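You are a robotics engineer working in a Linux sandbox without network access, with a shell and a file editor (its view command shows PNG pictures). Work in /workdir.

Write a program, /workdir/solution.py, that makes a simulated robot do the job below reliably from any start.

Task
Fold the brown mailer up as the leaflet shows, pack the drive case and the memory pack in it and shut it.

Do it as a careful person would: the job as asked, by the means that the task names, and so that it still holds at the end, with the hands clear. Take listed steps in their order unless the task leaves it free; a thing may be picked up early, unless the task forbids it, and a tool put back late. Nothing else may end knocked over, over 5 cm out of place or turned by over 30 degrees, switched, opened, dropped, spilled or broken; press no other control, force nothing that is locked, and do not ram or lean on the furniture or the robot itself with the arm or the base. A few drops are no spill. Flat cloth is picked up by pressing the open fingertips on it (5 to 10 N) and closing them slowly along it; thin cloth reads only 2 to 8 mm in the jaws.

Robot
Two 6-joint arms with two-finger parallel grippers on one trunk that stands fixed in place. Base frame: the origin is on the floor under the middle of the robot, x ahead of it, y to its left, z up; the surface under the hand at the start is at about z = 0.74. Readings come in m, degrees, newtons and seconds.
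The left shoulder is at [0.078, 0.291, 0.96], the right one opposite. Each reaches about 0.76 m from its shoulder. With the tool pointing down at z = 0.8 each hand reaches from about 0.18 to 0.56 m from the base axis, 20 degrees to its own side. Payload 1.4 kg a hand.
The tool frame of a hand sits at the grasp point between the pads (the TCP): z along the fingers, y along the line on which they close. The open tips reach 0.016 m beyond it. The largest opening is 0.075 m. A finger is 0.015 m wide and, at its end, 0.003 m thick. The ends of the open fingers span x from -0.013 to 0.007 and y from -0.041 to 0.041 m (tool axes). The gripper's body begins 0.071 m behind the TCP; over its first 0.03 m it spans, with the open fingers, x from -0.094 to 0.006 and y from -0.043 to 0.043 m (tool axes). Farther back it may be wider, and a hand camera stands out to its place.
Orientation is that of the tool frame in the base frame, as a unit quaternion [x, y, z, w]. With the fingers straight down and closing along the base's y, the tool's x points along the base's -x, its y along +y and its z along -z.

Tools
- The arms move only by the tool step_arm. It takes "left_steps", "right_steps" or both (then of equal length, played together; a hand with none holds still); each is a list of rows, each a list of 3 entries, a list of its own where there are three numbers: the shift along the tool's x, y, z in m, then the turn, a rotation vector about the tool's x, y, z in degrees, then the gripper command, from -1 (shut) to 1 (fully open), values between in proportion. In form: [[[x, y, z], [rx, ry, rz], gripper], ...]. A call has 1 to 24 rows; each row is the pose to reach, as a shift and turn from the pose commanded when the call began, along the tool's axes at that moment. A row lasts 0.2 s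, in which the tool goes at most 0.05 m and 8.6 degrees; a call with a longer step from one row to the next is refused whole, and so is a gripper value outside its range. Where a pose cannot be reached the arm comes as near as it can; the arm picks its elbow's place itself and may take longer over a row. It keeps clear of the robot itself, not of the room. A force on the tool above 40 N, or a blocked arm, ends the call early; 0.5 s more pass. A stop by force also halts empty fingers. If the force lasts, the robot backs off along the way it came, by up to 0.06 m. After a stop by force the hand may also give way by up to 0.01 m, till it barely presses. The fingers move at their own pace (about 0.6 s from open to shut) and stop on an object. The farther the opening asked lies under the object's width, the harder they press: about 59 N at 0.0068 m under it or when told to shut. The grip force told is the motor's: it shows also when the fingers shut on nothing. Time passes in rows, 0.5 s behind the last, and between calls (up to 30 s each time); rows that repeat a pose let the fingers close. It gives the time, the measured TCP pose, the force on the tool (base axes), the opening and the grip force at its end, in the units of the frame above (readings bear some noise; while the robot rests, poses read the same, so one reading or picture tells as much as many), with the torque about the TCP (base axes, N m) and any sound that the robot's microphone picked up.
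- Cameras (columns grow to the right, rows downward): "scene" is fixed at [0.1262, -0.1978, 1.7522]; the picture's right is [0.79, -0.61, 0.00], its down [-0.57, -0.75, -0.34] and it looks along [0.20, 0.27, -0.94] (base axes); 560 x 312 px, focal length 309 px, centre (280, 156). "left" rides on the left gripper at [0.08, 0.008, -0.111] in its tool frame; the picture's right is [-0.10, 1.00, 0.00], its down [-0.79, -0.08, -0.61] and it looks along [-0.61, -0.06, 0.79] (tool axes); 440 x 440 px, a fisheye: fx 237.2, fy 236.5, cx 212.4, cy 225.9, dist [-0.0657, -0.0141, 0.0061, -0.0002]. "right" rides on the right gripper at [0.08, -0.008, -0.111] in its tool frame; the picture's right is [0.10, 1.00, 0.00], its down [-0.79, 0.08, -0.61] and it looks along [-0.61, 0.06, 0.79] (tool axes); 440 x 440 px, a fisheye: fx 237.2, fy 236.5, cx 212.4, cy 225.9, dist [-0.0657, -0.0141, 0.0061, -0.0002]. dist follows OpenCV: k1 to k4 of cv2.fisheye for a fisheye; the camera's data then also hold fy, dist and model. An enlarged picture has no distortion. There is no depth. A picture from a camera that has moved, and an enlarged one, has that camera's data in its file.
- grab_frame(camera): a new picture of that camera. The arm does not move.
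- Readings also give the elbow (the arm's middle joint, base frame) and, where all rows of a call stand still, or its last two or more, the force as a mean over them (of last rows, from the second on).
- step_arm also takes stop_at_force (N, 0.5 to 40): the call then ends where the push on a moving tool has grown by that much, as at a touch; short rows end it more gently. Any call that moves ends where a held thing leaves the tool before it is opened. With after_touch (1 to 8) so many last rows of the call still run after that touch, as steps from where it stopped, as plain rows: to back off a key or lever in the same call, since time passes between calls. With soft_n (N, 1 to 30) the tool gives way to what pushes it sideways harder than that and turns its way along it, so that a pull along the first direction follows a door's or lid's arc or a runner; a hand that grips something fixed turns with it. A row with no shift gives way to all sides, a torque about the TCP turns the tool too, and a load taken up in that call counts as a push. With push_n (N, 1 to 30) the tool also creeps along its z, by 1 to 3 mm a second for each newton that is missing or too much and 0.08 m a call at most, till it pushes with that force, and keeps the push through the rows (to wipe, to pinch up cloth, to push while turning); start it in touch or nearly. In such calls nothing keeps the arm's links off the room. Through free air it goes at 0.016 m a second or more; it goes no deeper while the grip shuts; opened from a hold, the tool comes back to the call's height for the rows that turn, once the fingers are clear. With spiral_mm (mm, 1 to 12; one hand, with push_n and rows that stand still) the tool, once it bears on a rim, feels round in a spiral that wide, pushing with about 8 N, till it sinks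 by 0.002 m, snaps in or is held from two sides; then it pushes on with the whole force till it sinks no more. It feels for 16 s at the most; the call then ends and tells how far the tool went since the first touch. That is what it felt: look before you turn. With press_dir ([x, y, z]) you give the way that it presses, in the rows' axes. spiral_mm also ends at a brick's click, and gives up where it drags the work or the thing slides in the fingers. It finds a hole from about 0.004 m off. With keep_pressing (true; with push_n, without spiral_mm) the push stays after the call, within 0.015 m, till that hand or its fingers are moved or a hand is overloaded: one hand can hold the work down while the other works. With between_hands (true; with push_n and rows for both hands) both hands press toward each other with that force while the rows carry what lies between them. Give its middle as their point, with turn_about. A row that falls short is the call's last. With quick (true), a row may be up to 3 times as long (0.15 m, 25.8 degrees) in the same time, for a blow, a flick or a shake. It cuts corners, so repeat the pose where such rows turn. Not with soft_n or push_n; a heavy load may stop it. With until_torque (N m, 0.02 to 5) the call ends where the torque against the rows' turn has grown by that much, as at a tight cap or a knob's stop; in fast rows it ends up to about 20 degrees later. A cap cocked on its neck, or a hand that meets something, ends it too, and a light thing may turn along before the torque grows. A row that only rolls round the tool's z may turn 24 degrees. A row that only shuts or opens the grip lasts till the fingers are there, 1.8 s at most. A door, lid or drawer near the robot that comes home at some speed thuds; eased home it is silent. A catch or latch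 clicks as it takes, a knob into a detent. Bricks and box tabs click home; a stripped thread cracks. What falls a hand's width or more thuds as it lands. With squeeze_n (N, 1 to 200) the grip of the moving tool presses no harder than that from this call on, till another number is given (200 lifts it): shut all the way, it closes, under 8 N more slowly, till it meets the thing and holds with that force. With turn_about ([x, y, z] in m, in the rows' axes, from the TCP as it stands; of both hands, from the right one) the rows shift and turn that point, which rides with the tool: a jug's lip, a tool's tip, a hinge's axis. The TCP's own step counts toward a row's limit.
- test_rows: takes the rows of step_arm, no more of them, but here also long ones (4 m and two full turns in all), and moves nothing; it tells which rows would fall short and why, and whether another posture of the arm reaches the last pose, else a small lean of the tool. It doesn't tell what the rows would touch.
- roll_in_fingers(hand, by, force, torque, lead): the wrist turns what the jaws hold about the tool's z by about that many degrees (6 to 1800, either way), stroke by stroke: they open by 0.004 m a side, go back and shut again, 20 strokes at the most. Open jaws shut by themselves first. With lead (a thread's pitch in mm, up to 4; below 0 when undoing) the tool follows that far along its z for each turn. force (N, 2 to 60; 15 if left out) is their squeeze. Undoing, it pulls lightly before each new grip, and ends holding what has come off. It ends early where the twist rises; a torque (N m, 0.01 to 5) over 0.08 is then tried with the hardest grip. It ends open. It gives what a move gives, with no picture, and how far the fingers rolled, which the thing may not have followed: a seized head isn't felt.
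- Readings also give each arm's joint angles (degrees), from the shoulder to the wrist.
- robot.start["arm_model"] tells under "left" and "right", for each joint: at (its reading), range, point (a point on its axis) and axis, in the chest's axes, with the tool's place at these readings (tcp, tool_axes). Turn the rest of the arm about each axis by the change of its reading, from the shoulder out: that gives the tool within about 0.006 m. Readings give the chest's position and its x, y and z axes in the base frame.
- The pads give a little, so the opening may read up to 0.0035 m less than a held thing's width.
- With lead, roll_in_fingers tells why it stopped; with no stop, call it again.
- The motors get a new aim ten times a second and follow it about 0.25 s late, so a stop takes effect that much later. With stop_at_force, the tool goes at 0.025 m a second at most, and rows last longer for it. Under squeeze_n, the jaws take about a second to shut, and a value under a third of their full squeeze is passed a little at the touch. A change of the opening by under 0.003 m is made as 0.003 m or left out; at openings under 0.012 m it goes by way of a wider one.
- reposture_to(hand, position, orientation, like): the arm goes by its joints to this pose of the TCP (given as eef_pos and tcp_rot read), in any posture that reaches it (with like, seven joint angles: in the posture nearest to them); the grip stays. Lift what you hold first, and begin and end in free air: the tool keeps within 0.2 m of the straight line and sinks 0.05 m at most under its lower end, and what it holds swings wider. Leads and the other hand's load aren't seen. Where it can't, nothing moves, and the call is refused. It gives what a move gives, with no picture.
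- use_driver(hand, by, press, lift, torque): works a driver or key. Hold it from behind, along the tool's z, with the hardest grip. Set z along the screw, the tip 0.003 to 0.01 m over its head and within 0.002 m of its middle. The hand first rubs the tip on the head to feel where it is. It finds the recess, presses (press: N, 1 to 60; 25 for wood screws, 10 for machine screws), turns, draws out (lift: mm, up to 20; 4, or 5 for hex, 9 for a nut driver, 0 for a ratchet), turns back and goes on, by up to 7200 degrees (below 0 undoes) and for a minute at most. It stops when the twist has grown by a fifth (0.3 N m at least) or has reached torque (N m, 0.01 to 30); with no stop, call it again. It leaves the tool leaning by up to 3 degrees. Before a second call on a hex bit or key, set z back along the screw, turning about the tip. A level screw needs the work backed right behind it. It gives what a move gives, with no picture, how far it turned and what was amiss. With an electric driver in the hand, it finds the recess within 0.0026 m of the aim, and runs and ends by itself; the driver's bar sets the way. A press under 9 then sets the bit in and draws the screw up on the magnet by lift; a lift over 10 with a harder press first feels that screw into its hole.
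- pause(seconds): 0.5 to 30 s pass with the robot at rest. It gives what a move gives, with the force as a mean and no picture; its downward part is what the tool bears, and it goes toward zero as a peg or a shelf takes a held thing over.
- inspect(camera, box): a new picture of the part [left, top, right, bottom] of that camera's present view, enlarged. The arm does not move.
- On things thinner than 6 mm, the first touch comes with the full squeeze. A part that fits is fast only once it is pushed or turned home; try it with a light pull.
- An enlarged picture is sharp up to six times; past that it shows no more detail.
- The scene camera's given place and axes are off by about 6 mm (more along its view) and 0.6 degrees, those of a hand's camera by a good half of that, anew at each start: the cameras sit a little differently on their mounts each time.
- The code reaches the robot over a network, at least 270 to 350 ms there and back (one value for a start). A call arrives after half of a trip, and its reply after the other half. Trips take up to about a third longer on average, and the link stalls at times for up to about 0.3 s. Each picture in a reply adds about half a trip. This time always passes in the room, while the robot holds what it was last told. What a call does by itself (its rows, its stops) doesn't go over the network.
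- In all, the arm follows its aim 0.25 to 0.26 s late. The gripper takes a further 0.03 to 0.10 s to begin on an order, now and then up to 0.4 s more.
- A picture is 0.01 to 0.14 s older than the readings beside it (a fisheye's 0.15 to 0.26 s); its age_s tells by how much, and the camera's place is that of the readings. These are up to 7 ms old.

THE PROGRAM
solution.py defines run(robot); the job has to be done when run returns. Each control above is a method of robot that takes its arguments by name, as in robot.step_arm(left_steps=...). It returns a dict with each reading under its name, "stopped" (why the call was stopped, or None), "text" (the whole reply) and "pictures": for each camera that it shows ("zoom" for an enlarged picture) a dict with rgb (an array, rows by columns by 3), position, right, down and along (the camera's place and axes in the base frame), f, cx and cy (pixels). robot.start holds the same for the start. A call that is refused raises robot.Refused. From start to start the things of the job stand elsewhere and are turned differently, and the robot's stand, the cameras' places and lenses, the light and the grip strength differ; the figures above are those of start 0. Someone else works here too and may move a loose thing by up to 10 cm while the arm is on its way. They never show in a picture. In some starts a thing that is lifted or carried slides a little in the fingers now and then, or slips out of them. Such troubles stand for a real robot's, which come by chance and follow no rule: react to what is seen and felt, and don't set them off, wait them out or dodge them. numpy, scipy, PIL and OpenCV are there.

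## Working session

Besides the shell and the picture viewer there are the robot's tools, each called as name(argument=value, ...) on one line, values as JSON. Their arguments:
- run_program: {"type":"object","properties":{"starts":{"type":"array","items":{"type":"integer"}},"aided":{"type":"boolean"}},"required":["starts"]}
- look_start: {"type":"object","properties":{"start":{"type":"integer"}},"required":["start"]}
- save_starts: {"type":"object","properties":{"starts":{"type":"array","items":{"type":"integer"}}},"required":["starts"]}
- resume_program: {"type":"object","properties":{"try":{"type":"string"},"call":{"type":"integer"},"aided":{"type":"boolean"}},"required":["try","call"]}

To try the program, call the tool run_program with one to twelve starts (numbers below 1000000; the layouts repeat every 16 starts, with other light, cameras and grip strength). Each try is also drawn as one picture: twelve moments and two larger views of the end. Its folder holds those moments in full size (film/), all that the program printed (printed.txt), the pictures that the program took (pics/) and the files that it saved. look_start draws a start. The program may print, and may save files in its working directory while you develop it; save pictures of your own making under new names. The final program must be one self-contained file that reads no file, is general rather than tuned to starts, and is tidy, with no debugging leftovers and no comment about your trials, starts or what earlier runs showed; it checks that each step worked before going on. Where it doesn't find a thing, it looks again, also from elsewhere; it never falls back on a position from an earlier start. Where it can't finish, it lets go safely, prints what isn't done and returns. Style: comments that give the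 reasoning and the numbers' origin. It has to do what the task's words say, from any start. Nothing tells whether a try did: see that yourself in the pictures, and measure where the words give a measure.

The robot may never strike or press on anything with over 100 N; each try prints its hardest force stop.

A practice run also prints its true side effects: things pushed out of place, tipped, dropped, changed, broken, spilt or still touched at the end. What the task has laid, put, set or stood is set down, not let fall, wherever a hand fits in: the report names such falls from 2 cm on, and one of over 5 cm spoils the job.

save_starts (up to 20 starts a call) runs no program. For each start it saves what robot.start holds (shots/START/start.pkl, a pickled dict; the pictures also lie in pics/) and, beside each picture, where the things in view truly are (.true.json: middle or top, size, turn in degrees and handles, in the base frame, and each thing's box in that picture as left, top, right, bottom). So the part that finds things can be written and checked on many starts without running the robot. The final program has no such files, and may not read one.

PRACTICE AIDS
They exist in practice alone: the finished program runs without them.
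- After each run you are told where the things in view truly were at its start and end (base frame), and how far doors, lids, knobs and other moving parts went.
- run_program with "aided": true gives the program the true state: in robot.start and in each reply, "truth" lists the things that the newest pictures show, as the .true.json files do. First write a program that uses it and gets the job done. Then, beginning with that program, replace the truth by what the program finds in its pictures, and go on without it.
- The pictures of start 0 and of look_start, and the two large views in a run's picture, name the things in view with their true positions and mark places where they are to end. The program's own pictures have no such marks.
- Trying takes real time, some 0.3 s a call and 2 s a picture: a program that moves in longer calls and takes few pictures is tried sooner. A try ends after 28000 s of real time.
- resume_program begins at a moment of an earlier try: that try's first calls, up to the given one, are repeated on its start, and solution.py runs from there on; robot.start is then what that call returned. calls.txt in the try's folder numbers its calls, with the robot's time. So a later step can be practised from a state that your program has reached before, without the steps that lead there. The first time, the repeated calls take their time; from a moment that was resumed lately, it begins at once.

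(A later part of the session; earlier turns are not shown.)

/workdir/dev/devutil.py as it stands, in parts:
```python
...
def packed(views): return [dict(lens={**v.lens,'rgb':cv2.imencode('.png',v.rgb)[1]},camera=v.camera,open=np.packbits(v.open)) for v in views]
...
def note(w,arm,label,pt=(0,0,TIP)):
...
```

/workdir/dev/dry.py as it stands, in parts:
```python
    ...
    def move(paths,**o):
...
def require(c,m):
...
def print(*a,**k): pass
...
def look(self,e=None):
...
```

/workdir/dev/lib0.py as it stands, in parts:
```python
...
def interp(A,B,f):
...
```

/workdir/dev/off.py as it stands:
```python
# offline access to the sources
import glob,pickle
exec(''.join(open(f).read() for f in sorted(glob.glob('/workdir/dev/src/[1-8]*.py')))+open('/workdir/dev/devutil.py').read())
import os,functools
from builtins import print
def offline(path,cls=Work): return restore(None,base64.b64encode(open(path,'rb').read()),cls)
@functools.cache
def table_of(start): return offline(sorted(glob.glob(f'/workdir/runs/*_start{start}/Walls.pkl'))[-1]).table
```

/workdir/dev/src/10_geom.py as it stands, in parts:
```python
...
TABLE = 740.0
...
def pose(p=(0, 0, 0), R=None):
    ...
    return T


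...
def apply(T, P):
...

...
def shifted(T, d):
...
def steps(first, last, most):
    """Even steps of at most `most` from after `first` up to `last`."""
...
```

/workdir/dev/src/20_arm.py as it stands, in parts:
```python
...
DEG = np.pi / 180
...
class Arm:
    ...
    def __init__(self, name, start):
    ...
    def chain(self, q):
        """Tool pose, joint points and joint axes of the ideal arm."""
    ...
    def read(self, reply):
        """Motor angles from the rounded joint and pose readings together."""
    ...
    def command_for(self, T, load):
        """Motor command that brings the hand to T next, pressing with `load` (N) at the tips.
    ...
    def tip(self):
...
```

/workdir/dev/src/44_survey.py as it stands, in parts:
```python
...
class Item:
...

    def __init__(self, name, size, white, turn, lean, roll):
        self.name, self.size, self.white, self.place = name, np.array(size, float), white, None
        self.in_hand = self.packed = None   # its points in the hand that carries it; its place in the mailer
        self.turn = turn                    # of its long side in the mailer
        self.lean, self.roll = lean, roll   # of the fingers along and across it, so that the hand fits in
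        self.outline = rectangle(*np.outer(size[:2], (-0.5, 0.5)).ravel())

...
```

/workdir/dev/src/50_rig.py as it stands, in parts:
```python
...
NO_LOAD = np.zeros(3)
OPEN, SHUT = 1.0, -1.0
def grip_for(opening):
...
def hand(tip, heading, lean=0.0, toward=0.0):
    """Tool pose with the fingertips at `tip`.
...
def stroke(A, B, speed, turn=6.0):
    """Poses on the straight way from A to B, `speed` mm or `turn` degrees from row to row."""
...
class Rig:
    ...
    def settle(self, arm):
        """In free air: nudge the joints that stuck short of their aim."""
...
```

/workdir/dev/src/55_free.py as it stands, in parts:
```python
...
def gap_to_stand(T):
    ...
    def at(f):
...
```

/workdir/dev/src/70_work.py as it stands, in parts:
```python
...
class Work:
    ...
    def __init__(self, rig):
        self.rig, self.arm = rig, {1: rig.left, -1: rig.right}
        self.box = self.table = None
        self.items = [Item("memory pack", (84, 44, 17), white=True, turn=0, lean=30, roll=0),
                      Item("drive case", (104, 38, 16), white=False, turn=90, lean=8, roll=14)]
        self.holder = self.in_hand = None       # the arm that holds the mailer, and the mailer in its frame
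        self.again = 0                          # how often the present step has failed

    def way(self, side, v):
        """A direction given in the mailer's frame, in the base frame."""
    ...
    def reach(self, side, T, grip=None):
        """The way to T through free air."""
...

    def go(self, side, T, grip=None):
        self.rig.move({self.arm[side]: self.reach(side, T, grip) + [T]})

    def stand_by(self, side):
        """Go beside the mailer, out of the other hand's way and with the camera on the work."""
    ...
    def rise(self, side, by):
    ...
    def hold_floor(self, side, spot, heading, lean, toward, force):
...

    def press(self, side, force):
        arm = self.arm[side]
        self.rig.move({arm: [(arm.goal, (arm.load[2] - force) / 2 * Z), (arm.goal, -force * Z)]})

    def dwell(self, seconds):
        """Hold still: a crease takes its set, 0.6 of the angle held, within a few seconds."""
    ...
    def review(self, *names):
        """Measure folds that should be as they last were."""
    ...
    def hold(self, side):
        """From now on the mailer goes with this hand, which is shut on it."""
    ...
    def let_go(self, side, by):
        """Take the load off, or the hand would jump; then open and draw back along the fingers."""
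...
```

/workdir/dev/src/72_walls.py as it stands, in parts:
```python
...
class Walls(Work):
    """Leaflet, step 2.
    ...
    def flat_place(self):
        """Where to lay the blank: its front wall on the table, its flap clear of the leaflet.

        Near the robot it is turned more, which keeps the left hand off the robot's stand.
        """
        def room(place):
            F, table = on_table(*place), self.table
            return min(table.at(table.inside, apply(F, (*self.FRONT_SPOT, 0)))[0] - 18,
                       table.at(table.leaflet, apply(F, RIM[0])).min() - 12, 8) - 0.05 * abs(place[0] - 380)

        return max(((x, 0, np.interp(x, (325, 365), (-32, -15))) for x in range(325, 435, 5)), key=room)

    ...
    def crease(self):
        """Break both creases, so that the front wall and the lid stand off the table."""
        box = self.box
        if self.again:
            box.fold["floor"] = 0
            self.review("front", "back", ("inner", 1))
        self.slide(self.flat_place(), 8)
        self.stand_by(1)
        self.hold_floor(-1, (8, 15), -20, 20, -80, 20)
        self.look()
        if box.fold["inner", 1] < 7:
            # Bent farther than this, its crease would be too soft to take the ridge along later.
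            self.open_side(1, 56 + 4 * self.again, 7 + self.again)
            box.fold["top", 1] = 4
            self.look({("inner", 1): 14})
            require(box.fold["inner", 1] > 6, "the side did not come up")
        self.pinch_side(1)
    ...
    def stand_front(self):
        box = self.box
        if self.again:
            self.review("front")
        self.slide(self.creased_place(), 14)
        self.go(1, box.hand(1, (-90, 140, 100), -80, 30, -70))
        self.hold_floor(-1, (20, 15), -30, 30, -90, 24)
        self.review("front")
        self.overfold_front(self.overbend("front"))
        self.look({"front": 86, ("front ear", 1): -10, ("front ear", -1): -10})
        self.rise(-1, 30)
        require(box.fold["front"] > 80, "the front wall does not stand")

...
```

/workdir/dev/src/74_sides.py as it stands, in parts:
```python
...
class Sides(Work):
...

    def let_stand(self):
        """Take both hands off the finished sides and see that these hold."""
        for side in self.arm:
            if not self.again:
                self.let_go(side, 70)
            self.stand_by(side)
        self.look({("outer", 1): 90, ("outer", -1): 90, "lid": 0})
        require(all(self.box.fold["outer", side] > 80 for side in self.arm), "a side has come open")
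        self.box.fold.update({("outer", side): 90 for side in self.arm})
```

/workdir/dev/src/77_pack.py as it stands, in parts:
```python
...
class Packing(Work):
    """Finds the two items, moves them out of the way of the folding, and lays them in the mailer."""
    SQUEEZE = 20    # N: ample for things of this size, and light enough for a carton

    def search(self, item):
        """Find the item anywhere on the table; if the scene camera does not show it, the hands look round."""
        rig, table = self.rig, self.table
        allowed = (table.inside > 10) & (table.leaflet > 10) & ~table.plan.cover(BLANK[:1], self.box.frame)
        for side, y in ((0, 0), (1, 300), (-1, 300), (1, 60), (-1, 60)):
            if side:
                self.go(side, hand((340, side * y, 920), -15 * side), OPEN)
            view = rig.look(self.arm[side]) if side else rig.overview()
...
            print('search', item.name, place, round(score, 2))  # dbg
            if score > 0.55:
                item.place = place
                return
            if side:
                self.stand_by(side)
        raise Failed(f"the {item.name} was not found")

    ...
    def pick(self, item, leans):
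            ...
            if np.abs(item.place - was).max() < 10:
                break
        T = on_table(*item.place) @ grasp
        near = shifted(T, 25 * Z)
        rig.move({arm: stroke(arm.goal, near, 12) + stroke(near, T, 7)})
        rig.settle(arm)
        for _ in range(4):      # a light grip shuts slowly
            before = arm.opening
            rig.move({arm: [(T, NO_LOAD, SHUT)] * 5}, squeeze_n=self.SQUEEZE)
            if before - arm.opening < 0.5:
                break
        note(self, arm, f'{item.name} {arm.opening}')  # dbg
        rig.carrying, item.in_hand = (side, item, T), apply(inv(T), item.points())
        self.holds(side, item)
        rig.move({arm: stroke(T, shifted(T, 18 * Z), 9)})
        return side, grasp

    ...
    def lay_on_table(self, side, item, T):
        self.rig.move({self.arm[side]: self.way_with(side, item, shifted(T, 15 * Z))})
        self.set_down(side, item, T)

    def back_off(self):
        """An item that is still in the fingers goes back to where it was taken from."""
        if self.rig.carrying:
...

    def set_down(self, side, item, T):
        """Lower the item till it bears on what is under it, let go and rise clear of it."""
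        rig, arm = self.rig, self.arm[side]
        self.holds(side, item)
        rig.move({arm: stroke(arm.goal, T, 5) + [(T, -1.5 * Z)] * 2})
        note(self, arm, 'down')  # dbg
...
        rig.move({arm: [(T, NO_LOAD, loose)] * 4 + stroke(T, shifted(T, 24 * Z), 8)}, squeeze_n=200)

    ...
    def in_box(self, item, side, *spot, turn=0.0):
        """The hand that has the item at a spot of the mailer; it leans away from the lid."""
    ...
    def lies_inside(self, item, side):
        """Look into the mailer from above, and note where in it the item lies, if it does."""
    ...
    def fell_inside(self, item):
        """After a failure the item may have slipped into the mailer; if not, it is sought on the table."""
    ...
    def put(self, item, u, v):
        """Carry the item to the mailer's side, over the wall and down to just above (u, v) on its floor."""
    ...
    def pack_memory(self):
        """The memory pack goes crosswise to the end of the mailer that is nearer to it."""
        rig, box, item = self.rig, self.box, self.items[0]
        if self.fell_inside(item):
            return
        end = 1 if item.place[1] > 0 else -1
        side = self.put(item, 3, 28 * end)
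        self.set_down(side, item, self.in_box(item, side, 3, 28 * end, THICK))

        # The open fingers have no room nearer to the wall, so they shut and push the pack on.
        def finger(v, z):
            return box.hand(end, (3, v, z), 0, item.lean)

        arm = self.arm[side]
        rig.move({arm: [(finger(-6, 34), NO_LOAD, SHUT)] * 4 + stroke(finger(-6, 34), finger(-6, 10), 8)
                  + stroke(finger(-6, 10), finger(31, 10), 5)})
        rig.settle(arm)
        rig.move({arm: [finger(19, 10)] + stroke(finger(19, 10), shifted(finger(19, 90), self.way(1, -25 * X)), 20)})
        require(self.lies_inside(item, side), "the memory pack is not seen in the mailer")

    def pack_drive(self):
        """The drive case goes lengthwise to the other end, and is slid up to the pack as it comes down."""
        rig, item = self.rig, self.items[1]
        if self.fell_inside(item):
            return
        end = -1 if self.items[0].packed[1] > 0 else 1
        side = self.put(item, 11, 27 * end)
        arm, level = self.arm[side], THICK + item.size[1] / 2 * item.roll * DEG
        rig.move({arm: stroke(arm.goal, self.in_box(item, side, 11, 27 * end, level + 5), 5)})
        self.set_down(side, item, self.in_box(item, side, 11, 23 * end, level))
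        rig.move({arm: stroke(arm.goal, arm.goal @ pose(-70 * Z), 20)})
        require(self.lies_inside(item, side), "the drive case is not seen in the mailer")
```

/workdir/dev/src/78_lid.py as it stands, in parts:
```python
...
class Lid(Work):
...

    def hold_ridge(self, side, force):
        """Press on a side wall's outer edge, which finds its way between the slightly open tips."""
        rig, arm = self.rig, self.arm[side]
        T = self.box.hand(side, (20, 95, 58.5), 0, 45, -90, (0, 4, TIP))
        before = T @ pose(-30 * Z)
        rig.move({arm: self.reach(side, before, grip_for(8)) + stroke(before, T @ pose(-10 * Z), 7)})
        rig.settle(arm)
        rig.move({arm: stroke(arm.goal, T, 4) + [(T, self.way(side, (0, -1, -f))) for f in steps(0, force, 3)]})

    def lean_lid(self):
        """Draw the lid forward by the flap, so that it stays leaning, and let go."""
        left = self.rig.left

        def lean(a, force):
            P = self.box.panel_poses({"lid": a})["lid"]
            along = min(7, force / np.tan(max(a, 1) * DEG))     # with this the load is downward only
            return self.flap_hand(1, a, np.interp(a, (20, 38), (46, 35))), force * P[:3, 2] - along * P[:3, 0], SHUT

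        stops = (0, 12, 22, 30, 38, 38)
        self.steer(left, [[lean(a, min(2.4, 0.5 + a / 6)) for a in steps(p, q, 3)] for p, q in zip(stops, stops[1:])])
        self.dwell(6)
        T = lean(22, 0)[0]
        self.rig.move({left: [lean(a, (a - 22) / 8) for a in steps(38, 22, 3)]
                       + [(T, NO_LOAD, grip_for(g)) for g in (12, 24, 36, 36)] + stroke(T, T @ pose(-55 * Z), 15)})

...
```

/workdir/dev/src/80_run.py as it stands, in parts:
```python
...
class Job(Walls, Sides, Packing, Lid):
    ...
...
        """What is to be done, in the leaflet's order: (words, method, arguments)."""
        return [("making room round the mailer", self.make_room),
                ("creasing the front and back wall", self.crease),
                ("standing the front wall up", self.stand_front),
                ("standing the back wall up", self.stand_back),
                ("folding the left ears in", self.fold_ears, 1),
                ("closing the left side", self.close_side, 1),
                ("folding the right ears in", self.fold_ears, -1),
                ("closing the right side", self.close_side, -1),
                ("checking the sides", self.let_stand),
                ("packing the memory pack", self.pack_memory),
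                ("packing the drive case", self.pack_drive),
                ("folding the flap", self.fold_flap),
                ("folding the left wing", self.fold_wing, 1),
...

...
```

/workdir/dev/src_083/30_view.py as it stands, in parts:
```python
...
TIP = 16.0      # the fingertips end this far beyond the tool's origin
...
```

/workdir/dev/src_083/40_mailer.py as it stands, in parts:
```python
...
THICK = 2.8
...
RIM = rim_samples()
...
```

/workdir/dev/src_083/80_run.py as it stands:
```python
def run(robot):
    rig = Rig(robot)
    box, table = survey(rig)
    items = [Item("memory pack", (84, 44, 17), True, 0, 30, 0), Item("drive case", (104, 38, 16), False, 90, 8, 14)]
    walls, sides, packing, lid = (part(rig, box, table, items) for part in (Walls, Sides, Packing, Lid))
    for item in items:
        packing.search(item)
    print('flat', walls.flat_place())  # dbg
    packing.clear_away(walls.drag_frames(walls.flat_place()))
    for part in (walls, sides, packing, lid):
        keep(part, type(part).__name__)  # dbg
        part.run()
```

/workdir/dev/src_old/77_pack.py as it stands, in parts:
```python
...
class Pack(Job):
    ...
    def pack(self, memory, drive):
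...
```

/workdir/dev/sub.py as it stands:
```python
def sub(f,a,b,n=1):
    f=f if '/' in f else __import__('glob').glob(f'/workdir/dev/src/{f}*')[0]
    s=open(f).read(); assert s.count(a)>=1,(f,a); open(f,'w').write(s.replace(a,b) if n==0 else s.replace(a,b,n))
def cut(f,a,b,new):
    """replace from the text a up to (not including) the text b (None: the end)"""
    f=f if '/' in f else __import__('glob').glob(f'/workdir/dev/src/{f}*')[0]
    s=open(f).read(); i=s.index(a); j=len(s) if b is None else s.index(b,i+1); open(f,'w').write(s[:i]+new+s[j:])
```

```bash
cd /workdir && export OMP_NUM_THREADS=1; cat > /tmp/t.py <<'EOF'
exec(open('/workdir/dev/off.py').read())
def g(side,spot,h,l,t,f):
    arm=w.arm[side]; arm.aim=arm.home.copy(); T=w.box.hand(side,(*spot,THICK),h,l,t); arm.command_for(shifted(T,20*Z),NO_LOAD); q,m=arm.command_for(T,-f*Z); C=arm.chain(q)[0]
    return round(gap_to_stand(C))
for r in sorted(glob.glob('runs/085*/crease.pkl')+glob.glob('runs/083*/Walls.pkl')):
    w=offline(r); fp=w.flat_place()
    if fp[0]>366: continue
    L=[l for l in open(os.path.dirname(r)+'/out.txt') if ' floor:' in l]
    act=np.array(re.search(r'\[(.*?)\]',L[0])[1].split(),float) if L else np.array([328.7,-2.3,-27.3])
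    o=[]
    for p in (act,fp,np.add(fp,(0,0,-5)),np.add(fp,(8,0,0)),np.add(fp,(8,0,-5))):
        w.box.place=np.array(p,float); o.append((g(1,w.FRONT_SPOT,-88,28,-55,20),round(w.table.at(w.table.leaflet,apply(w.box.frame,RIM[0])).min())))
    w.box.place=act; print(r[5:17],fp[0],act,o,g(1,w.FRONT_SPOT,-88,28,-62,20),g(1,w.FRONT_SPOT,-88,28,-55,17),g(1,(-76,72),-88,28,-55,20))
EOF
python3 /tmp/t.py; grep -h -B1 "crease+2[0-9].* floor:.*front:" runs/085_*/out.txt | cut -c1-140 | grep -v "^--"
```

```text
083_start14/ 335 [333.7   2.2 -28.9] [(7, 30), (6, 27), (16, 34), (13, 19), (24, 26)] 16 13 11
083_start3/W 360 [358.7   0.3 -13. ] [(-2, 22), (5, 23), (13, 21), (12, 15), (20, 13)] 5 6 0
083_start7/W 340 [336.8   0.8 -21. ] [(-6, 20), (5, 28), (14, 37), (12, 20), (22, 30)] 2 1 -3
083_start9/W 335 [332.7  -0.  -28.5] [(2, 26), (2, 23), (12, 27), (10, 15), (20, 19)] 10 8 6
085_start106 345 [342.4   5.1 -21.9] [(-1, 26), (4, 25), (13, 30), (12, 17), (21, 22)] 7 6 2
085_start109 340 [344.9  -0.4 -24. ] [(1, 17), (-1, 24), (8, 30), (6, 16), (16, 22)] 9 7 4
085_start111 330 [328.7  -2.3 -27.3] [(-3, 22), (3, 23), (13, 26), (11, 15), (21, 18)] 6 3 1
   80 [  7.2 -48.7 280.8] [ 2. -1.  1.] front=71 back=10 lid=7 outerL=2
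L6 Job.crease+24 [382.2   6.2 -12. ] err [ 0.3  0.5 -0.3] floor:13(-0) front:29(-1) q 0.82 | front=30 back=0 lid=1
   80 [  6.9 -49.4 280.9] [ 2. -0.  0.] front=71 back=10 lid=7
L6 Job.crease+24 [387.    6.4 -11. ] err [1.7 0.4 0.2] floor:14(+1) front:33(+3) q 0.8 | front=30 back=0 lid=1
   80 [  5.5 -48.4 279.9] [2. 0. 1.] front=72 back=9 lid=6 outerL=2
L6 Job.crease+24 [383.7   5.5 -12.8] err [ 1.2 -0.7 -0.1] floor:14(+0) front:28(-3) q 0.79 | front=31 back=0 lid=1
   80 [  5.9 -47.9 281.2] [ 2.  1. -1.] front=73 back=9 lid=7 feL=2
L6 Job.crease+24 [419.3  13.3  -5.8] err [ 1.6  0.  -0.4] floor:13(-0) front:26(-3) q 0.81 | front=29 back=-0 lid=0
   80 [  7.1 -47.  283.7] [1. 1. 1.] front=72 back=10 lid=7 outerL=2
L6 Job.crease+24 [347.5   8.4 -20.2] err [ 0.4  1.  -0.3] floor:14(+1) front:30(-1) q 0.83 | front=31 back=0 lid=1
   80 [  6.2 -47.8 281. ] [ 1. -0.  1.] front=72 back=9 lid=6 outerL=2
L7 Job.crease+24 [384.9   6.9 -10.2] err [ 0.8 -0.7  0.1] floor:14(-0) front:29(-2) q 0.85 | front=31 back=0 lid=1
   80 [  7.  -48.5 280.9] [3. 0. 1.] front=72 back=9 lid=6
L6 Job.crease+24 [399.7   5.2 -10.1] err [ 1.  -0.4 -0.2] floor:14(+1) front:30(-0) q 0.82 | front=30 back=0 lid=1
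   80 [  8.2 -47.4 282.6] [2. 0. 0.] front=71 back=9 lid=7 outerL=2
L6 Job.crease+24 [349.3   2.3 -22.8] err [ 0.3 -0.1 -0.1] floor:14(-0) front:28(-2) q 0.84 | front=30 back=0 lid=1
   80 [  7.1 -48.2 281.8] [ 2. -1.  1.] front=71 back=9 lid=6 outerL=2
L10 Job.crease+24 [384.    7.1  -9.5] err [ 1.7  1.2 -0.3] floor:14(+1) front:30(+0) q 0.86 | front=30 back=0 lid=1
```

```bash
cd /workdir && cat > /tmp/ed.py <<'EOF'
exec(open('/workdir/dev/sub.py').read())
sub('72','np.interp(x, (325, 365), (-32, -15))','np.interp(x, (325, 378), (-38, -15))')
sub('72','self.hold_floor(-1, (8, 15), -20, 20, -80, 20)','self.hold_floor(-1, (8, 15), -55, 20, -110, 20)')
sub('72','self.hold_floor(-1, (20, 15), -30, 30, -90, 24)','self.hold_floor(-1, (20, 15), -30, 30, -95, 24)')
cut('78','    def hold_ridge','    def lean_lid','')
sub('70','''    def press(self, side''','''    def hold_ridge(self, side, force):
        """Press on a side wall's ridge with one fingertip; the other, on the outer face, keeps it from slipping in."""
        rig, arm = self.rig, self.arm[side]
        T = self.box.hand(side, (20, 94.5, 56), 0, 45, -90, (0, 5.5, TIP))
        before = T @ pose(-30 * Z)
        rig.move({arm: self.reach(side, before, grip_for(11)) + stroke(before, T @ pose(-10 * Z), 7)})
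        rig.settle(arm)
        rig.move({arm: stroke(arm.goal, T, 4) + [(T, self.way(side, (0, -1, -f))) for f in steps(0, force, 3)]})
        note(self, arm, 'ridge', (0, -side * 5.5, TIP))  # dbg

    def press(self, side''')
cut('74','    def let_stand',None,'''    def press_ridges(self):
        """Press both ridges level, which takes the tabs fully into their slots, and see that the sides hold."""
        if not self.again:
            for side in self.arm:
                self.let_go(side, 70)
        self.review(("outer", 1), ("outer", -1))
        require(all(self.box.fold["outer", side] > 80 for side in self.arm), "a side has come open")
        self.box.fold.update({("outer", side): 90 for side in self.arm})
        for side in self.arm:
            self.hold_ridge(side, 20)
        self.dwell(5)
        note(self, self.rig.left, 'dwelt')  # dbg
        for side in self.arm:
            self.rise(side, 40)
        for side in self.arm:
            self.stand_by(side)
        self.look({"lid": 0})


''')
sub('80','("checking the sides", self.let_stand)','("pressing the sides home", self.press_ridges)')
sub('77','''    SQUEEZE = 20    # N: ample for things of this size, and light enough for a carton
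''','')
sub('77','squeeze_n=self.SQUEEZE','squeeze_n=item.squeeze')
sub('44','def __init__(self, name, size, white, turn, lean, roll):','def __init__(self, name, size, white, squeeze, turn, lean, roll):')
sub('44','''        self.turn = turn  ''','''        self.squeeze = squeeze              # N: ample for its weight, and light enough for a carton
        self.turn = turn  ''')
sub('70','white=True, turn','white=True, squeeze=16, turn'); sub('70','white=False, turn','white=False, squeeze=20, turn')
sub('77','stroke(T, shifted(T, 24 * Z), 8)}, squeeze_n=200)','stroke(T, shifted(T, clear * Z), 8)})')
sub('77','def set_down(self, side, item, T):','def set_down(self, side, item, T, clear=42):')
sub('77','''        self.set_down(side, item, T)

    def back_off''','''        self.set_down(side, item, T)
        self.stand_by(side)

    def back_off''')
sub('77','''        item.place = place
        self.stand_by(side)

    def clear_away''','''        item.place = place

    def clear_away''')
sub('70','''    def go(self, side, T, grip=None):
        self.rig.move({self.arm[side]: self.reach(side, T, grip) + [T]})
''','''    def go(self, side, T, grip=None):
        """Take an empty hand to T; that also lifts any limit on its squeeze."""
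        self.rig.move({self.arm[side]: self.reach(side, T, grip) + [T]}, squeeze_n=200)
''')
cut('77','''        # The open fingers have no room nearer''','''        require(self.lies_inside(item, side), "the memory''','''        # The open fingers have no room nearer to the wall, so they shut and push the pack on to 53 mm.
        # They are turned by the 6 degrees that their taper would otherwise turn the pack.
        def finger(v, z):
            return box.hand(end, (3, v, z), 6, 35, 6)

        arm, high = self.arm[side], finger(-7, 45)
        rig.move({arm: stroke(arm.goal, high, 12) + [(high, NO_LOAD, SHUT)] * 8})
        require(arm.opening < 5, "the fingers did not shut")
        rig.move({arm: stroke(high, finger(-7, 10), 8) + stroke(finger(-7, 10), finger(27, 10), 5)})
        rig.settle(arm)
        rig.move({arm: [finger(15, 10)] + stroke(finger(15, 10), shifted(finger(15, 90), self.way(1, -20 * X)), 20)})
''')
cut('77','    def pack_drive',None,'''    def pack_drive(self):
        """The drive case goes down lengthwise along the other end wall, clear of the pack.

        On the floor it is slid up to the pack, which leaves a wing 6 mm of room at either end.
        """
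        rig, item = self.rig, self.items[1]
        if self.fell_inside(item):
            return
        end = -1 if self.items[0].packed[1] > 0 else 1
        side = self.put(item, 11, 30 * end)
        arm, level = self.arm[side], THICK + item.size[1] / 2 * item.roll * DEG
        rig.move({arm: [self.in_box(item, side, 11, 33 * end, z) for z in (28, *steps(28, level + 2, 5))]})
        note(self, arm, 'low')  # dbg
        require(arm.tip()[2] < TABLE + level + 9, "the drive case does not go down beside the pack")
        self.set_down(side, item, self.in_box(item, side, 11, 22 * end, level), 24)
        rig.move({arm: stroke(arm.goal, arm.goal @ pose(-70 * Z), 20)})
        require(self.lies_inside(item, side), "the drive case is not seen in the mailer")


''')
EOF
python3 /tmp/ed.py; export OMP_NUM_THREADS=1; for s in 106 111 109 102; do CAL=runs/085_start$s/crease.pkl python3 dev/dry.py $((s%16)) 2>&1 | tail -4; done & for s in  9 14 7 3; do CAL=runs/083_start$s/Walls.pkl python3 dev/dry.py $s 2>&1 | tail -4; done; wait; grep -e "--- let_stand" runs/085_start108/out.txt runs/085_start114/out.txt
```

```text
10 340 mem->[ 308. -284.   70.] {}
9 340 dri->[296. 292. -10.] {}
15 335 {}
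14 335 mem->[ 332. -380.   10.] {'set_down/r/stand': -2}
7 345 mem->[ 320. -296.  250.] dri->[308. 292. -10.] {}
13 345 mem->[ 320. -308.   70.] {}
3 370 dri->[404. 364. 170.] {'get_under_side/l/item': -1}
6 380 dri->[572. 232. 110.] {}
runs/085_start108/out.txt:--- let_stand t=567 call 290
runs/085_start114/out.txt:--- let_stand t=635 call 306
```

```bash
cd /workdir && ls dev dev/src && wc -l dev/src/*.py && cat dev/build.sh && cat dev/x0.py && cat dev/src/77_pack.py
```

```text
dev:
a1.py
a2.py
a3.py
bodyB.pkl
build.sh
cal.pkl
cal1.py
cal2.py
cal3.py
cal4.py
cal5.py
clear.py
col.py
col2.py
devutil.py
dry.py
e1.py
e10.py
e11.py
e12.py
e13.py
e14.py
e15.py
e16.py
e17.py
e18.py
e19.py
e2.py
e20.py
e21.py
e22.py
e23.py
e24.py
e25.py
e26.py
e27.py
e28.py
e29.py
e3.py
e30.py
e31.py
e32.py
e33.py
e34.py
e35.py
e36.py
e37.py
e38.py
e39.py
e4.py
e40.py
e5.py
e6.py
e7.py
e8.py
e9.py
edges.py
edges2.py
fit0.py
ft.py
fv.py
geo.py
it0.py
last.sh
lib0.py
mont.py
off.py
outl.py
p1.py
p10.py
p11.py
p12.py
p13.py
p14.py
p15.py
p2.py
p3.py
p4.py
p5.py
p6.py
p7.py
p8.py
p9.py
pr.sh
rect1.py
rect2.py
src
src_083
src_old
sub.py
sv1.py
sv2.py
sv3.py
sv4.py
sv5.py
sv6.py
sv7.py
tip0.py
tip1.py
tr.py
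x0.py
x1.py
x2.py
x3.py
x4.py

dev/src:
10_geom.py
20_arm.py
30_view.py
40_mailer.py
44_survey.py
46_fit.py
50_rig.py
55_free.py
60_calib.py
70_work.py
72_walls.py
74_sides.py
77_pack.py
78_lid.py
80_run.py
   136 dev/src/10_geom.py
   155 dev/src/20_arm.py
   104 dev/src/30_view.py
   199 dev/src/40_mailer.py
   139 dev/src/44_survey.py
   120 dev/src/46_fit.py
   155 dev/src/50_rig.py
   118 dev/src/55_free.py
   117 dev/src/60_calib.py
   150 dev/src/70_work.py
   267 dev/src/72_walls.py
   211 dev/src/74_sides.py
   224 dev/src/77_pack.py
   224 dev/src/78_lid.py
    53 dev/src/80_run.py
  2372 total
#!/bin/bash
# build.sh experiment.py [state.pkl]
cd /workdir
cat dev/src/[1-8]*.py dev/devutil.py > solution.py
if [ -n "$2" ]; then echo "STATE='$(base64 -w0 $2)'" >> solution.py; fi
cat $1 >> solution.py
python3 -m py_compile solution.py
USE_TRUTH=False
# ------------------------------------------------------------------ the things to pack

class Packing(Work):
    """Finds the two items, moves them out of the way of the folding, and lays them in the mailer."""

    def search(self, item):
        """Find the item anywhere on the table; if the scene camera does not show it, the hands look round."""
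        rig, table = self.rig, self.table
        allowed = (table.inside > 10) & (table.leaflet > 10) & ~table.plan.cover(BLANK[:1], self.box.frame)
        for side, y in ((0, 0), (1, 300), (-1, 300), (1, 60), (-1, 60)):
            if side:
                self.go(side, hand((340, side * y, 920), -15 * side), OPEN)
            view = rig.look(self.arm[side]) if side else rig.overview()
            place, score = item.find(view, table.plan, allowed)
            print('search', item.name, place, round(score, 2))  # dbg
            if score > 0.55:
                item.place = place
                return
            if side:
                self.stand_by(side)
        raise Failed(f"the {item.name} was not found")

    def grasp(self, item, place, leans):
        """The best way to take the item when it lies at `place`: (side, hand in the item's frame)."""
        things, options = self.things(item), []
        trees = cKDTree(things), cKDTree(things[things[:, 2] > TABLE + 8])      # flat card may be touched
        side = 1 if place[1] > 0 else -1
        arm = self.arm[side]
        for lean in leans:
            for turn in (0, 180):
                grasp = pose(R=rot(Z, turn)) @ hand(Z, 0, lean)
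                T = on_table(*place) @ grasp
                room, to_tall = (tree.query(hand_points(T, item.size[1] + 16))[0].min() for tree in trees)
                if (min(to_tall, gap_to_stand(T)) > 6
                        and max(arm.angles_for(shifted(T, z * Z), arm.home)[1] for z in (0, 60)) < 1):
                    options.append((min(room, 20) - abs(wrap(place[2] + turn + 15 * side)) / 10, side, grasp))
            if options:
                return max(options, key=lambda option: option[0])[1:]

    def pick(self, item, leans):
        """Take the item across its middle, after a last look from right above it."""
        rig = self.rig
        for _ in range(6):
            found = self.grasp(item, item.place, leans)
            require(found, f"no hand gets at the {item.name}")
            side, grasp = found
            arm, was = self.arm[side], item.place
            self.go(side, shifted(on_table(*was) @ grasp, 55 * Z), OPEN)
            view = rig.look(arm)
            place, score = item.find(view, Plan(was[:2], (170, 170), 2.0))
            dump_item(self, item, view, 'over')  # dbg
            print('over', item.name, place, round(score, 2), item_error(self, item, place))  # dbg
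            if score < 0.55:
                self.stand_by(side)
                self.search(item)
                continue
            item.place = np.r_[place[:2], was[2] + wrap(place[2] - was[2], 180)]
            if np.abs(item.place - was).max() < 10:
                break
        T = on_table(*item.place) @ grasp
        near = shifted(T, 25 * Z)
        rig.move({arm: stroke(arm.goal, near, 12) + stroke(near, T, 7)})
        rig.settle(arm)
        for _ in range(4):      # a light grip shuts slowly
            before = arm.opening
            rig.move({arm: [(T, NO_LOAD, SHUT)] * 5}, squeeze_n=item.squeeze)
            if before - arm.opening < 0.5:
                break
        note(self, arm, f'{item.name} {arm.opening}')  # dbg
        rig.carrying, item.in_hand = (side, item, T), apply(inv(T), item.points())
        self.holds(side, item)
        rig.move({arm: stroke(T, shifted(T, 18 * Z), 9)})
        return side, grasp

    def holds(self, side, item):
        require(abs(self.arm[side].opening - item.size[1]) < 4, f"the {item.name} is not in the fingers")

    def way_with(self, side, item, T):
        """The way to T through free air with the item in hand."""
        self.holds(side, item)
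        return free_way(self.rig, self.arm[side], T, self.things(item), item.in_hand, 12)

    def lay_on_table(self, side, item, T):
        self.rig.move({self.arm[side]: self.way_with(side, item, shifted(T, 15 * Z))})
        self.set_down(side, item, T)
        self.stand_by(side)

    def back_off(self):
        """An item that is still in the fingers goes back to where it was taken from."""
        if self.rig.carrying:
            with suppress(Failed):
                self.lay_on_table(*self.rig.carrying)
        super().back_off()

    def set_down(self, side, item, T, clear=42):
        """Lower the item till it bears on what is under it, let go and rise clear of it."""
        rig, arm = self.rig, self.arm[side]
        self.holds(side, item)
        rig.move({arm: stroke(arm.goal, T, 5) + [(T, -1.5 * Z)] * 2})
        note(self, arm, 'down')  # dbg
        rig.carrying, loose = None, grip_for(item.size[1] + 7)
        rig.move({arm: [(T, NO_LOAD, loose)] * 4 + stroke(T, shifted(T, clear * Z), 8)})

    def shift(self, item, taken):
        """Put the item on the nearest free spot of the table outside the cells `taken`."""
        table, plan = self.table, self.table.plan
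        for other in self.items:
            if other is not item:
                taken = taken | plan.cover([other.outline], on_table(*other.place))
        room = np.minimum(np.minimum(plan.distance(taken), table.leaflet - 30) - item.size[0] / 2, table.inside - 35)
        cost = np.linalg.norm(plan.xy - item.place[:2], axis=2) + 25 * np.maximum(15 - room, 0)
        cost[plan.xy[..., 1] * item.place[1] < 0] = np.inf
        spots = plan.xy[::3, ::3].reshape(-1, 2)[cost[::3, ::3].argsort(None)[:40]]
        places = (np.r_[xy, -turn * np.sign(xy[1])] for xy in spots for turn in (10, 70))
        place = next((p for p in places if all(self.grasp(item, p, [lean]) for lean in (5, item.lean))), None)
        require(place is not None, f"there is no room to put the {item.name} aside")
        print('shift', item.name, item.place, place)  # dbg
        side, grasp = self.pick(item, (item.lean, 15, 30, 0))
        if grasp[0, 0] > 0:     # taken the other way round
            place[2] += 180
        self.lay_on_table(side, item, on_table(*place) @ grasp)
        item.place = place

    def clear_away(self, frames):
        """Move the items off where the blank, on its way through `frames`, and low hands will come."""
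        plan = self.table.plan
        taken = plan.cover([rectangle(180, 330, -260, -100), rectangle(-60, 45, 200, 290)], frames[-1])
        taken |= plan.cover([rectangle(-90, 80, -225, 225), rectangle(-40, 55, -290, 290)], on_table(*BENCH))
        for F in frames:
            taken |= plan.cover(BLANK, F)
        for item in self.items:
            self.search(item)
        for item in self.items:
            if (self.table.at(plan.distance(taken), item.points()).min() < 12
                    or not self.grasp(item, item.place, [item.lean])):
                self.shift(item, taken)

    def in_box(self, item, side, *spot, turn=0.0):
        """The hand that has the item at a spot of the mailer; it leans away from the lid."""
        R = rot(-Y, item.roll) @ rot(Z, turn - item.turn * side)
        return self.box.frame @ pose(spot, R) @ hand(Z, 0, item.lean)

    def lies_inside(self, item, side):
        """Look into the mailer from above, and note where in it the item lies, if it does."""
        box = self.box
        self.go(side, box.hand(side, (-30, -35, 100), -90, 15, -90), OPEN)
        self.look()
        plan, view = Plan(box.place[:2], (130, 160), 2.0), self.rig.look(self.arm[side])
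        place, score = item.find(view, plan, plan.cover([rectangle(-45, 45, -70, 70)], box.frame), THICK)
        dump_item(self, item, view, 'inside'); in_box(self)  # dbg
        print('inside', place_of(inv(box.frame) @ on_table(*place)), round(score, 2), item_error(self, item, place))  # dbg
        if score > 0.5:
            item.place, item.packed = None, place_of(inv(box.frame) @ on_table(*place))
        self.stand_by(side)
        return score > 0.5

    def fell_inside(self, item):
        """After a failure the item may have slipped into the mailer; if not, it is sought on the table."""
        if self.again and not self.lies_inside(item, 1 if self.again % 2 else -1):
            self.search(item)
        return item.packed is not None

    def put(self, item, u, v):
        """Carry the item to the mailer's side, over the wall and down to just above (u, v) on its floor."""
        rig = self.rig
        side, _ = self.pick(item, [item.lean])
        arm = self.arm[side]

        def through(path, *legs):
            for *spot, speed in legs:
                path += stroke(path[-1], self.in_box(item, side, *spot), speed)
            rig.move({arm: path})

        through(self.way_with(side, item, self.in_box(item, side, -20, 200 * side, 18)),
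                (-20, 195 * side, 95, 24), (u - 10, 0.6 * v, 95, 24))
        self.holds(side, item)
        self.look()
        for legs in (((u - 5, 0.6 * v, 95, 12), (u, 0.6 * v, 74, 10)), ((u, 0.6 * v, 40, 10),), ((u, v, 28, 6),)):
            through([arm.goal], *legs)
            rig.settle(arm)
        note(self, arm, 'over')  # dbg
        return side

    def pack_memory(self):
        """The memory pack goes crosswise to the end of the mailer that is nearer to it."""
        rig, box, item = self.rig, self.box, self.items[0]
        if self.fell_inside(item):
            return
        end = 1 if item.place[1] > 0 else -1
        side = self.put(item, 3, 28 * end)
        self.set_down(side, item, self.in_box(item, side, 3, 28 * end, THICK))

        # The open fingers have no room nearer to the wall, so they shut and push the pack on to 53 mm.
        # They are turned by the 6 degrees that their taper would otherwise turn the pack.
        def finger(v, z):
            return box.hand(end, (3, v, z), 6, 35, 6)

        arm, high = self.arm[side], finger(-7, 45)
        rig.move({arm: stroke(arm.goal, high, 12) + [(high, NO_LOAD, SHUT)] * 8})
        require(arm.opening < 5, "the fingers did not shut")
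        rig.move({arm: stroke(high, finger(-7, 10), 8) + stroke(finger(-7, 10), finger(27, 10), 5)})
        rig.settle(arm)
        rig.move({arm: [finger(15, 10)] + stroke(finger(15, 10), shifted(finger(15, 90), self.way(1, -20 * X)), 20)})
        require(self.lies_inside(item, side), "the memory pack is not seen in the mailer")

    def pack_drive(self):
        """The drive case goes down lengthwise along the other end wall, clear of the pack.

        On the floor it is slid up to the pack, which leaves a wing 6 mm of room at either end.
        """
        rig, item = self.rig, self.items[1]
        if self.fell_inside(item):
            return
        end = -1 if self.items[0].packed[1] > 0 else 1
        side = self.put(item, 11, 30 * end)
        arm, level = self.arm[side], THICK + item.size[1] / 2 * item.roll * DEG
        rig.move({arm: [self.in_box(item, side, 11, 33 * end, z) for z in (28, *steps(28, level + 2, 5))]})
        note(self, arm, 'low')  # dbg
        require(arm.tip()[2] < TABLE + level + 9, "the drive case does not go down beside the pack")
        self.set_down(side, item, self.in_box(item, side, 11, 22 * end, level), 24)
        rig.move({arm: stroke(arm.goal, arm.goal @ pose(-70 * Z), 20)})
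        require(self.lies_inside(item, side), "the drive case is not seen in the mailer")
```

```bash
cd /workdir && cat dev/src/80_run.py dev/src/70_work.py
```

```text
# ------------------------------------------------------------------ the job

class Job(Walls, Sides, Packing, Lid):
    def make_room(self):
        self.clear_away(self.drag_frames(self.flat_place()))

    def agenda(self):
        """What is to be done, in the leaflet's order: (words, method, arguments)."""
        return [("making room round the mailer", self.make_room),
                ("creasing the front and back wall", self.crease),
                ("standing the front wall up", self.stand_front),
                ("standing the back wall up", self.stand_back),
                ("folding the left ears in", self.fold_ears, 1),
                ("closing the left side", self.close_side, 1),
                ("folding the right ears in", self.fold_ears, -1),
                ("closing the right side", self.close_side, -1),
                ("pressing the sides home", self.press_ridges),
                ("packing the memory pack", self.pack_memory),
                ("packing the drive case", self.pack_drive),
                ("folding the flap", self.fold_flap),
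                ("folding the left wing", self.fold_wing, 1),
                ("folding the right wing", self.fold_wing, -1),
                ("shutting the lid", self.shut)]

    def succeeds(self, words, step, *arguments):
        """Run a step. After a failure the hands let go, and it begins anew with a look at how things are."""
        keep(self, step.__name__ + ''.join('LR'[a < 0] for a in arguments))  # dbg
        for self.again in range(4):
            try:
                step(*arguments)
                return True
            except (Failed, self.rig.robot.Refused) as why:
                print(f"Trouble in {words}: {why}.")
                trouble()  # dbg
                self.back_off()
        return False

    def do(self, agenda):
        for i, step in enumerate(agenda):
            if not self.succeeds(*step):
                print("Not done: " + ", ".join(words for words, *_ in agenda[i:]) + ".")
                return
        print("The mailer is folded, packed and shut.")


def run(robot):
    job = Job(Rig(robot))
    try:
        job.box, job.table = survey(job.rig)
    except Failed as why:
        print(f"Nothing is done: {why}.")
        return
    job.do(job.agenda())
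# ------------------------------------------------------------------ what all steps share

BENCH = (420, 0, 0)     # where the mailer is worked on once its walls stand: in both arms' reach


class Work:
    """The robot at the mailer. Figures are for the left side (1) and mirrored for the right (-1)."""

    def __init__(self, rig):
        self.rig, self.arm = rig, {1: rig.left, -1: rig.right}
        self.box = self.table = None
        self.items = [Item("memory pack", (84, 44, 17), white=True, squeeze=16, turn=0, lean=30, roll=0),
                      Item("drive case", (104, 38, 16), white=False, squeeze=20, turn=90, lean=8, roll=14)]
        self.holder = self.in_hand = None       # the arm that holds the mailer, and the mailer in its frame
        self.again = 0                          # how often the present step has failed

    def way(self, side, v):
        """A direction given in the mailer's frame, in the base frame."""
        return self.box.frame[:3, :3] @ np.multiply(v, (1, side, 1))

    def things(self, but=None):
        """Points on all that the hands must keep off."""
        return np.concatenate([self.box.points(), self.table.points] + [
            item.points() for item in self.items if item.place is not None and item is not but])

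    def reach(self, side, T, grip=None):
        """The way to T through free air."""
        arm = self.arm[side]
        arm.grip = arm.grip if grip is None else grip
        return free_way(self.rig, arm, T, self.things())

    def go(self, side, T, grip=None):
        """Take an empty hand to T; that also lifts any limit on its squeeze."""
        self.rig.move({self.arm[side]: self.reach(side, T, grip) + [T]}, squeeze_n=200)

    def stand_by(self, side):
        """Go beside the mailer, out of the other hand's way and with the camera on the work."""
        self.go(side, Mailer(BENCH).hand(side, (0, 230, 110), -60, 20, -90))

    def rise(self, side, by):
        arm = self.arm[side]
        self.rig.move({arm: [(arm.goal, arm.load / 2), arm.goal] + stroke(arm.goal, shifted(arm.goal, by * Z), 20)})

    def back_off(self):
        """Let go of everything and stand by. A hand that is held up tries the next way out."""
        self.rig.carrying = self.holder = None
        for side, arm in self.arm.items():
            T, grip = arm.goal, grip_for(min(arm.opening + 16, 75))
            with suppress(Failed):
                self.rig.move({arm: [(T, arm.load / 2), T] + [(T, NO_LOAD, grip)] * 3}, squeeze_n=200)
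            for out in (-50 * T[:3, 2], 50 * Z):
                with suppress(Failed):
                    self.rig.move({arm: stroke(arm.goal, shifted(arm.goal, out), 12)})
                    break
        for side in self.arm:
            with suppress(Failed):
                self.stand_by(side)

    def come_down(self, side, T, force, grip):
        """Bring the fingertips down to T from above and press there."""
        over = shifted(T, 30 * Z)
        self.rig.move({self.arm[side]: self.reach(side, over, grip) + [over] + stroke(over, T, 7)
                       + [(T, -f * Z) for f in steps(0, force, 6)]})

    def hold_floor(self, side, spot, heading, lean, toward, force):
        self.come_down(side, self.box.hand(side, (*spot, THICK), heading, lean, toward), force, SHUT)

    def hold_ridge(self, side, force):
        """Press on a side wall's ridge with one fingertip; the other, on the outer face, keeps it from slipping in."""
        rig, arm = self.rig, self.arm[side]
        T = self.box.hand(side, (20, 94.5, 56), 0, 45, -90, (0, 5.5, TIP))
        before = T @ pose(-30 * Z)
        rig.move({arm: self.reach(side, before, grip_for(11)) + stroke(before, T @ pose(-10 * Z), 7)})
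        rig.settle(arm)
        rig.move({arm: stroke(arm.goal, T, 4) + [(T, self.way(side, (0, -1, -f))) for f in steps(0, force, 3)]})
        note(self, arm, 'ridge', (0, -side * 5.5, TIP))  # dbg

    def press(self, side, force):
        arm = self.arm[side]
        self.rig.move({arm: [(arm.goal, (arm.load[2] - force) / 2 * Z), (arm.goal, -force * Z)]})

    def dwell(self, seconds):
        """Hold still: a crease takes its set, 0.6 of the angle held, within a few seconds."""
        self.rig.take(self.rig.robot.pause(seconds=seconds))

    def look(self, expected=None):
        """Measure where the mailer is, and the folds named in `expected`, which gives their likely angles."""
        rig, box = self.rig, self.box
        self.track()
        box.fold.update(expected or {})
        views = [] if rig.scene_fix is None else [rig.overview(box.points())]
        fit_mailer(box, views + [rig.look(arm) for arm in rig.arms], list(expected or {}), self.table)
        if self.holder:
            self.in_hand = inv(self.holder.loaded_pose()) @ box.frame

    def review(self, *names):
        """Measure folds that should be as they last were."""
        self.look({name: self.box.fold[name] for name in names})

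    def pinched(self, side, what):
        """Check that the shut hand has one thickness of card in it."""
        require(0.8 < self.arm[side].opening < 5, f"the fingers missed {what}")

    def hold(self, side):
        """From now on the mailer goes with this hand, which is shut on it."""
        arm = self.arm[side]
        arm.goal = arm.loaded_pose()
        self.holder, self.in_hand = arm, inv(arm.goal) @ self.box.frame

    def track(self):
        """Take the mailer's place from the hand that holds it."""
        if self.holder:
            T = self.holder.loaded_pose()
            yaw, grip = place_of(T @ self.in_hand)[2], inv(self.in_hand)[:3, 3]
            self.box.place = np.r_[(T[:3, 3] - rot(Z, yaw) @ grip)[:2], yaw]

    def carry(self, place):
        """Slide the held mailer to `place`."""
        self.rig.move({self.holder: [F @ inv(self.in_hand)
                                     for F in stroke(self.box.frame, on_table(*place), 10, 3)]})
        self.track()

    def let_go(self, side, by):
        """Take the load off, or the hand would jump; then open and draw back along the fingers."""
        arm = self.arm[side]
        self.rig.move({arm: [(arm.goal, arm.load / 2), arm.goal] + [(arm.goal, NO_LOAD, grip_for(24))] * 3
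                       + stroke(arm.goal, arm.goal @ pose(-by * Z), 15)})
        if self.holder is arm:
            self.holder = None

    def tipped(self, corner, sideways, forward):
        """The motion that tips the lying mailer up about a corner: left side and lid go up."""
        M, R = self.box.frame, rot(-Y, forward) @ rot(X, sideways)
        return M @ pose(corner - R @ corner, R) @ inv(M)

    def against(self, T, force):
        """The holding hand's waypoint that takes up a force of the other hand's tips at T."""
        arm, level = self.holder, force * (1, 1, 0)
        lever = (apply(T, TIP * Z) - apply(arm.goal, TIP * Z)) / 1000
        return arm.goal, np.r_[arm.load[2] * Z - 0.7 * level, -0.7 * cross(lever, level) * Z]

    def push(self, arm, path):
        """Move through (pose, force, grip) waypoints while the holding hand braces."""
        paths = {arm: path}
        if self.holder:
            paths[self.holder] = [self.against(T, force) for T, force, _ in path]
        self.rig.move(paths)
        self.track()
```

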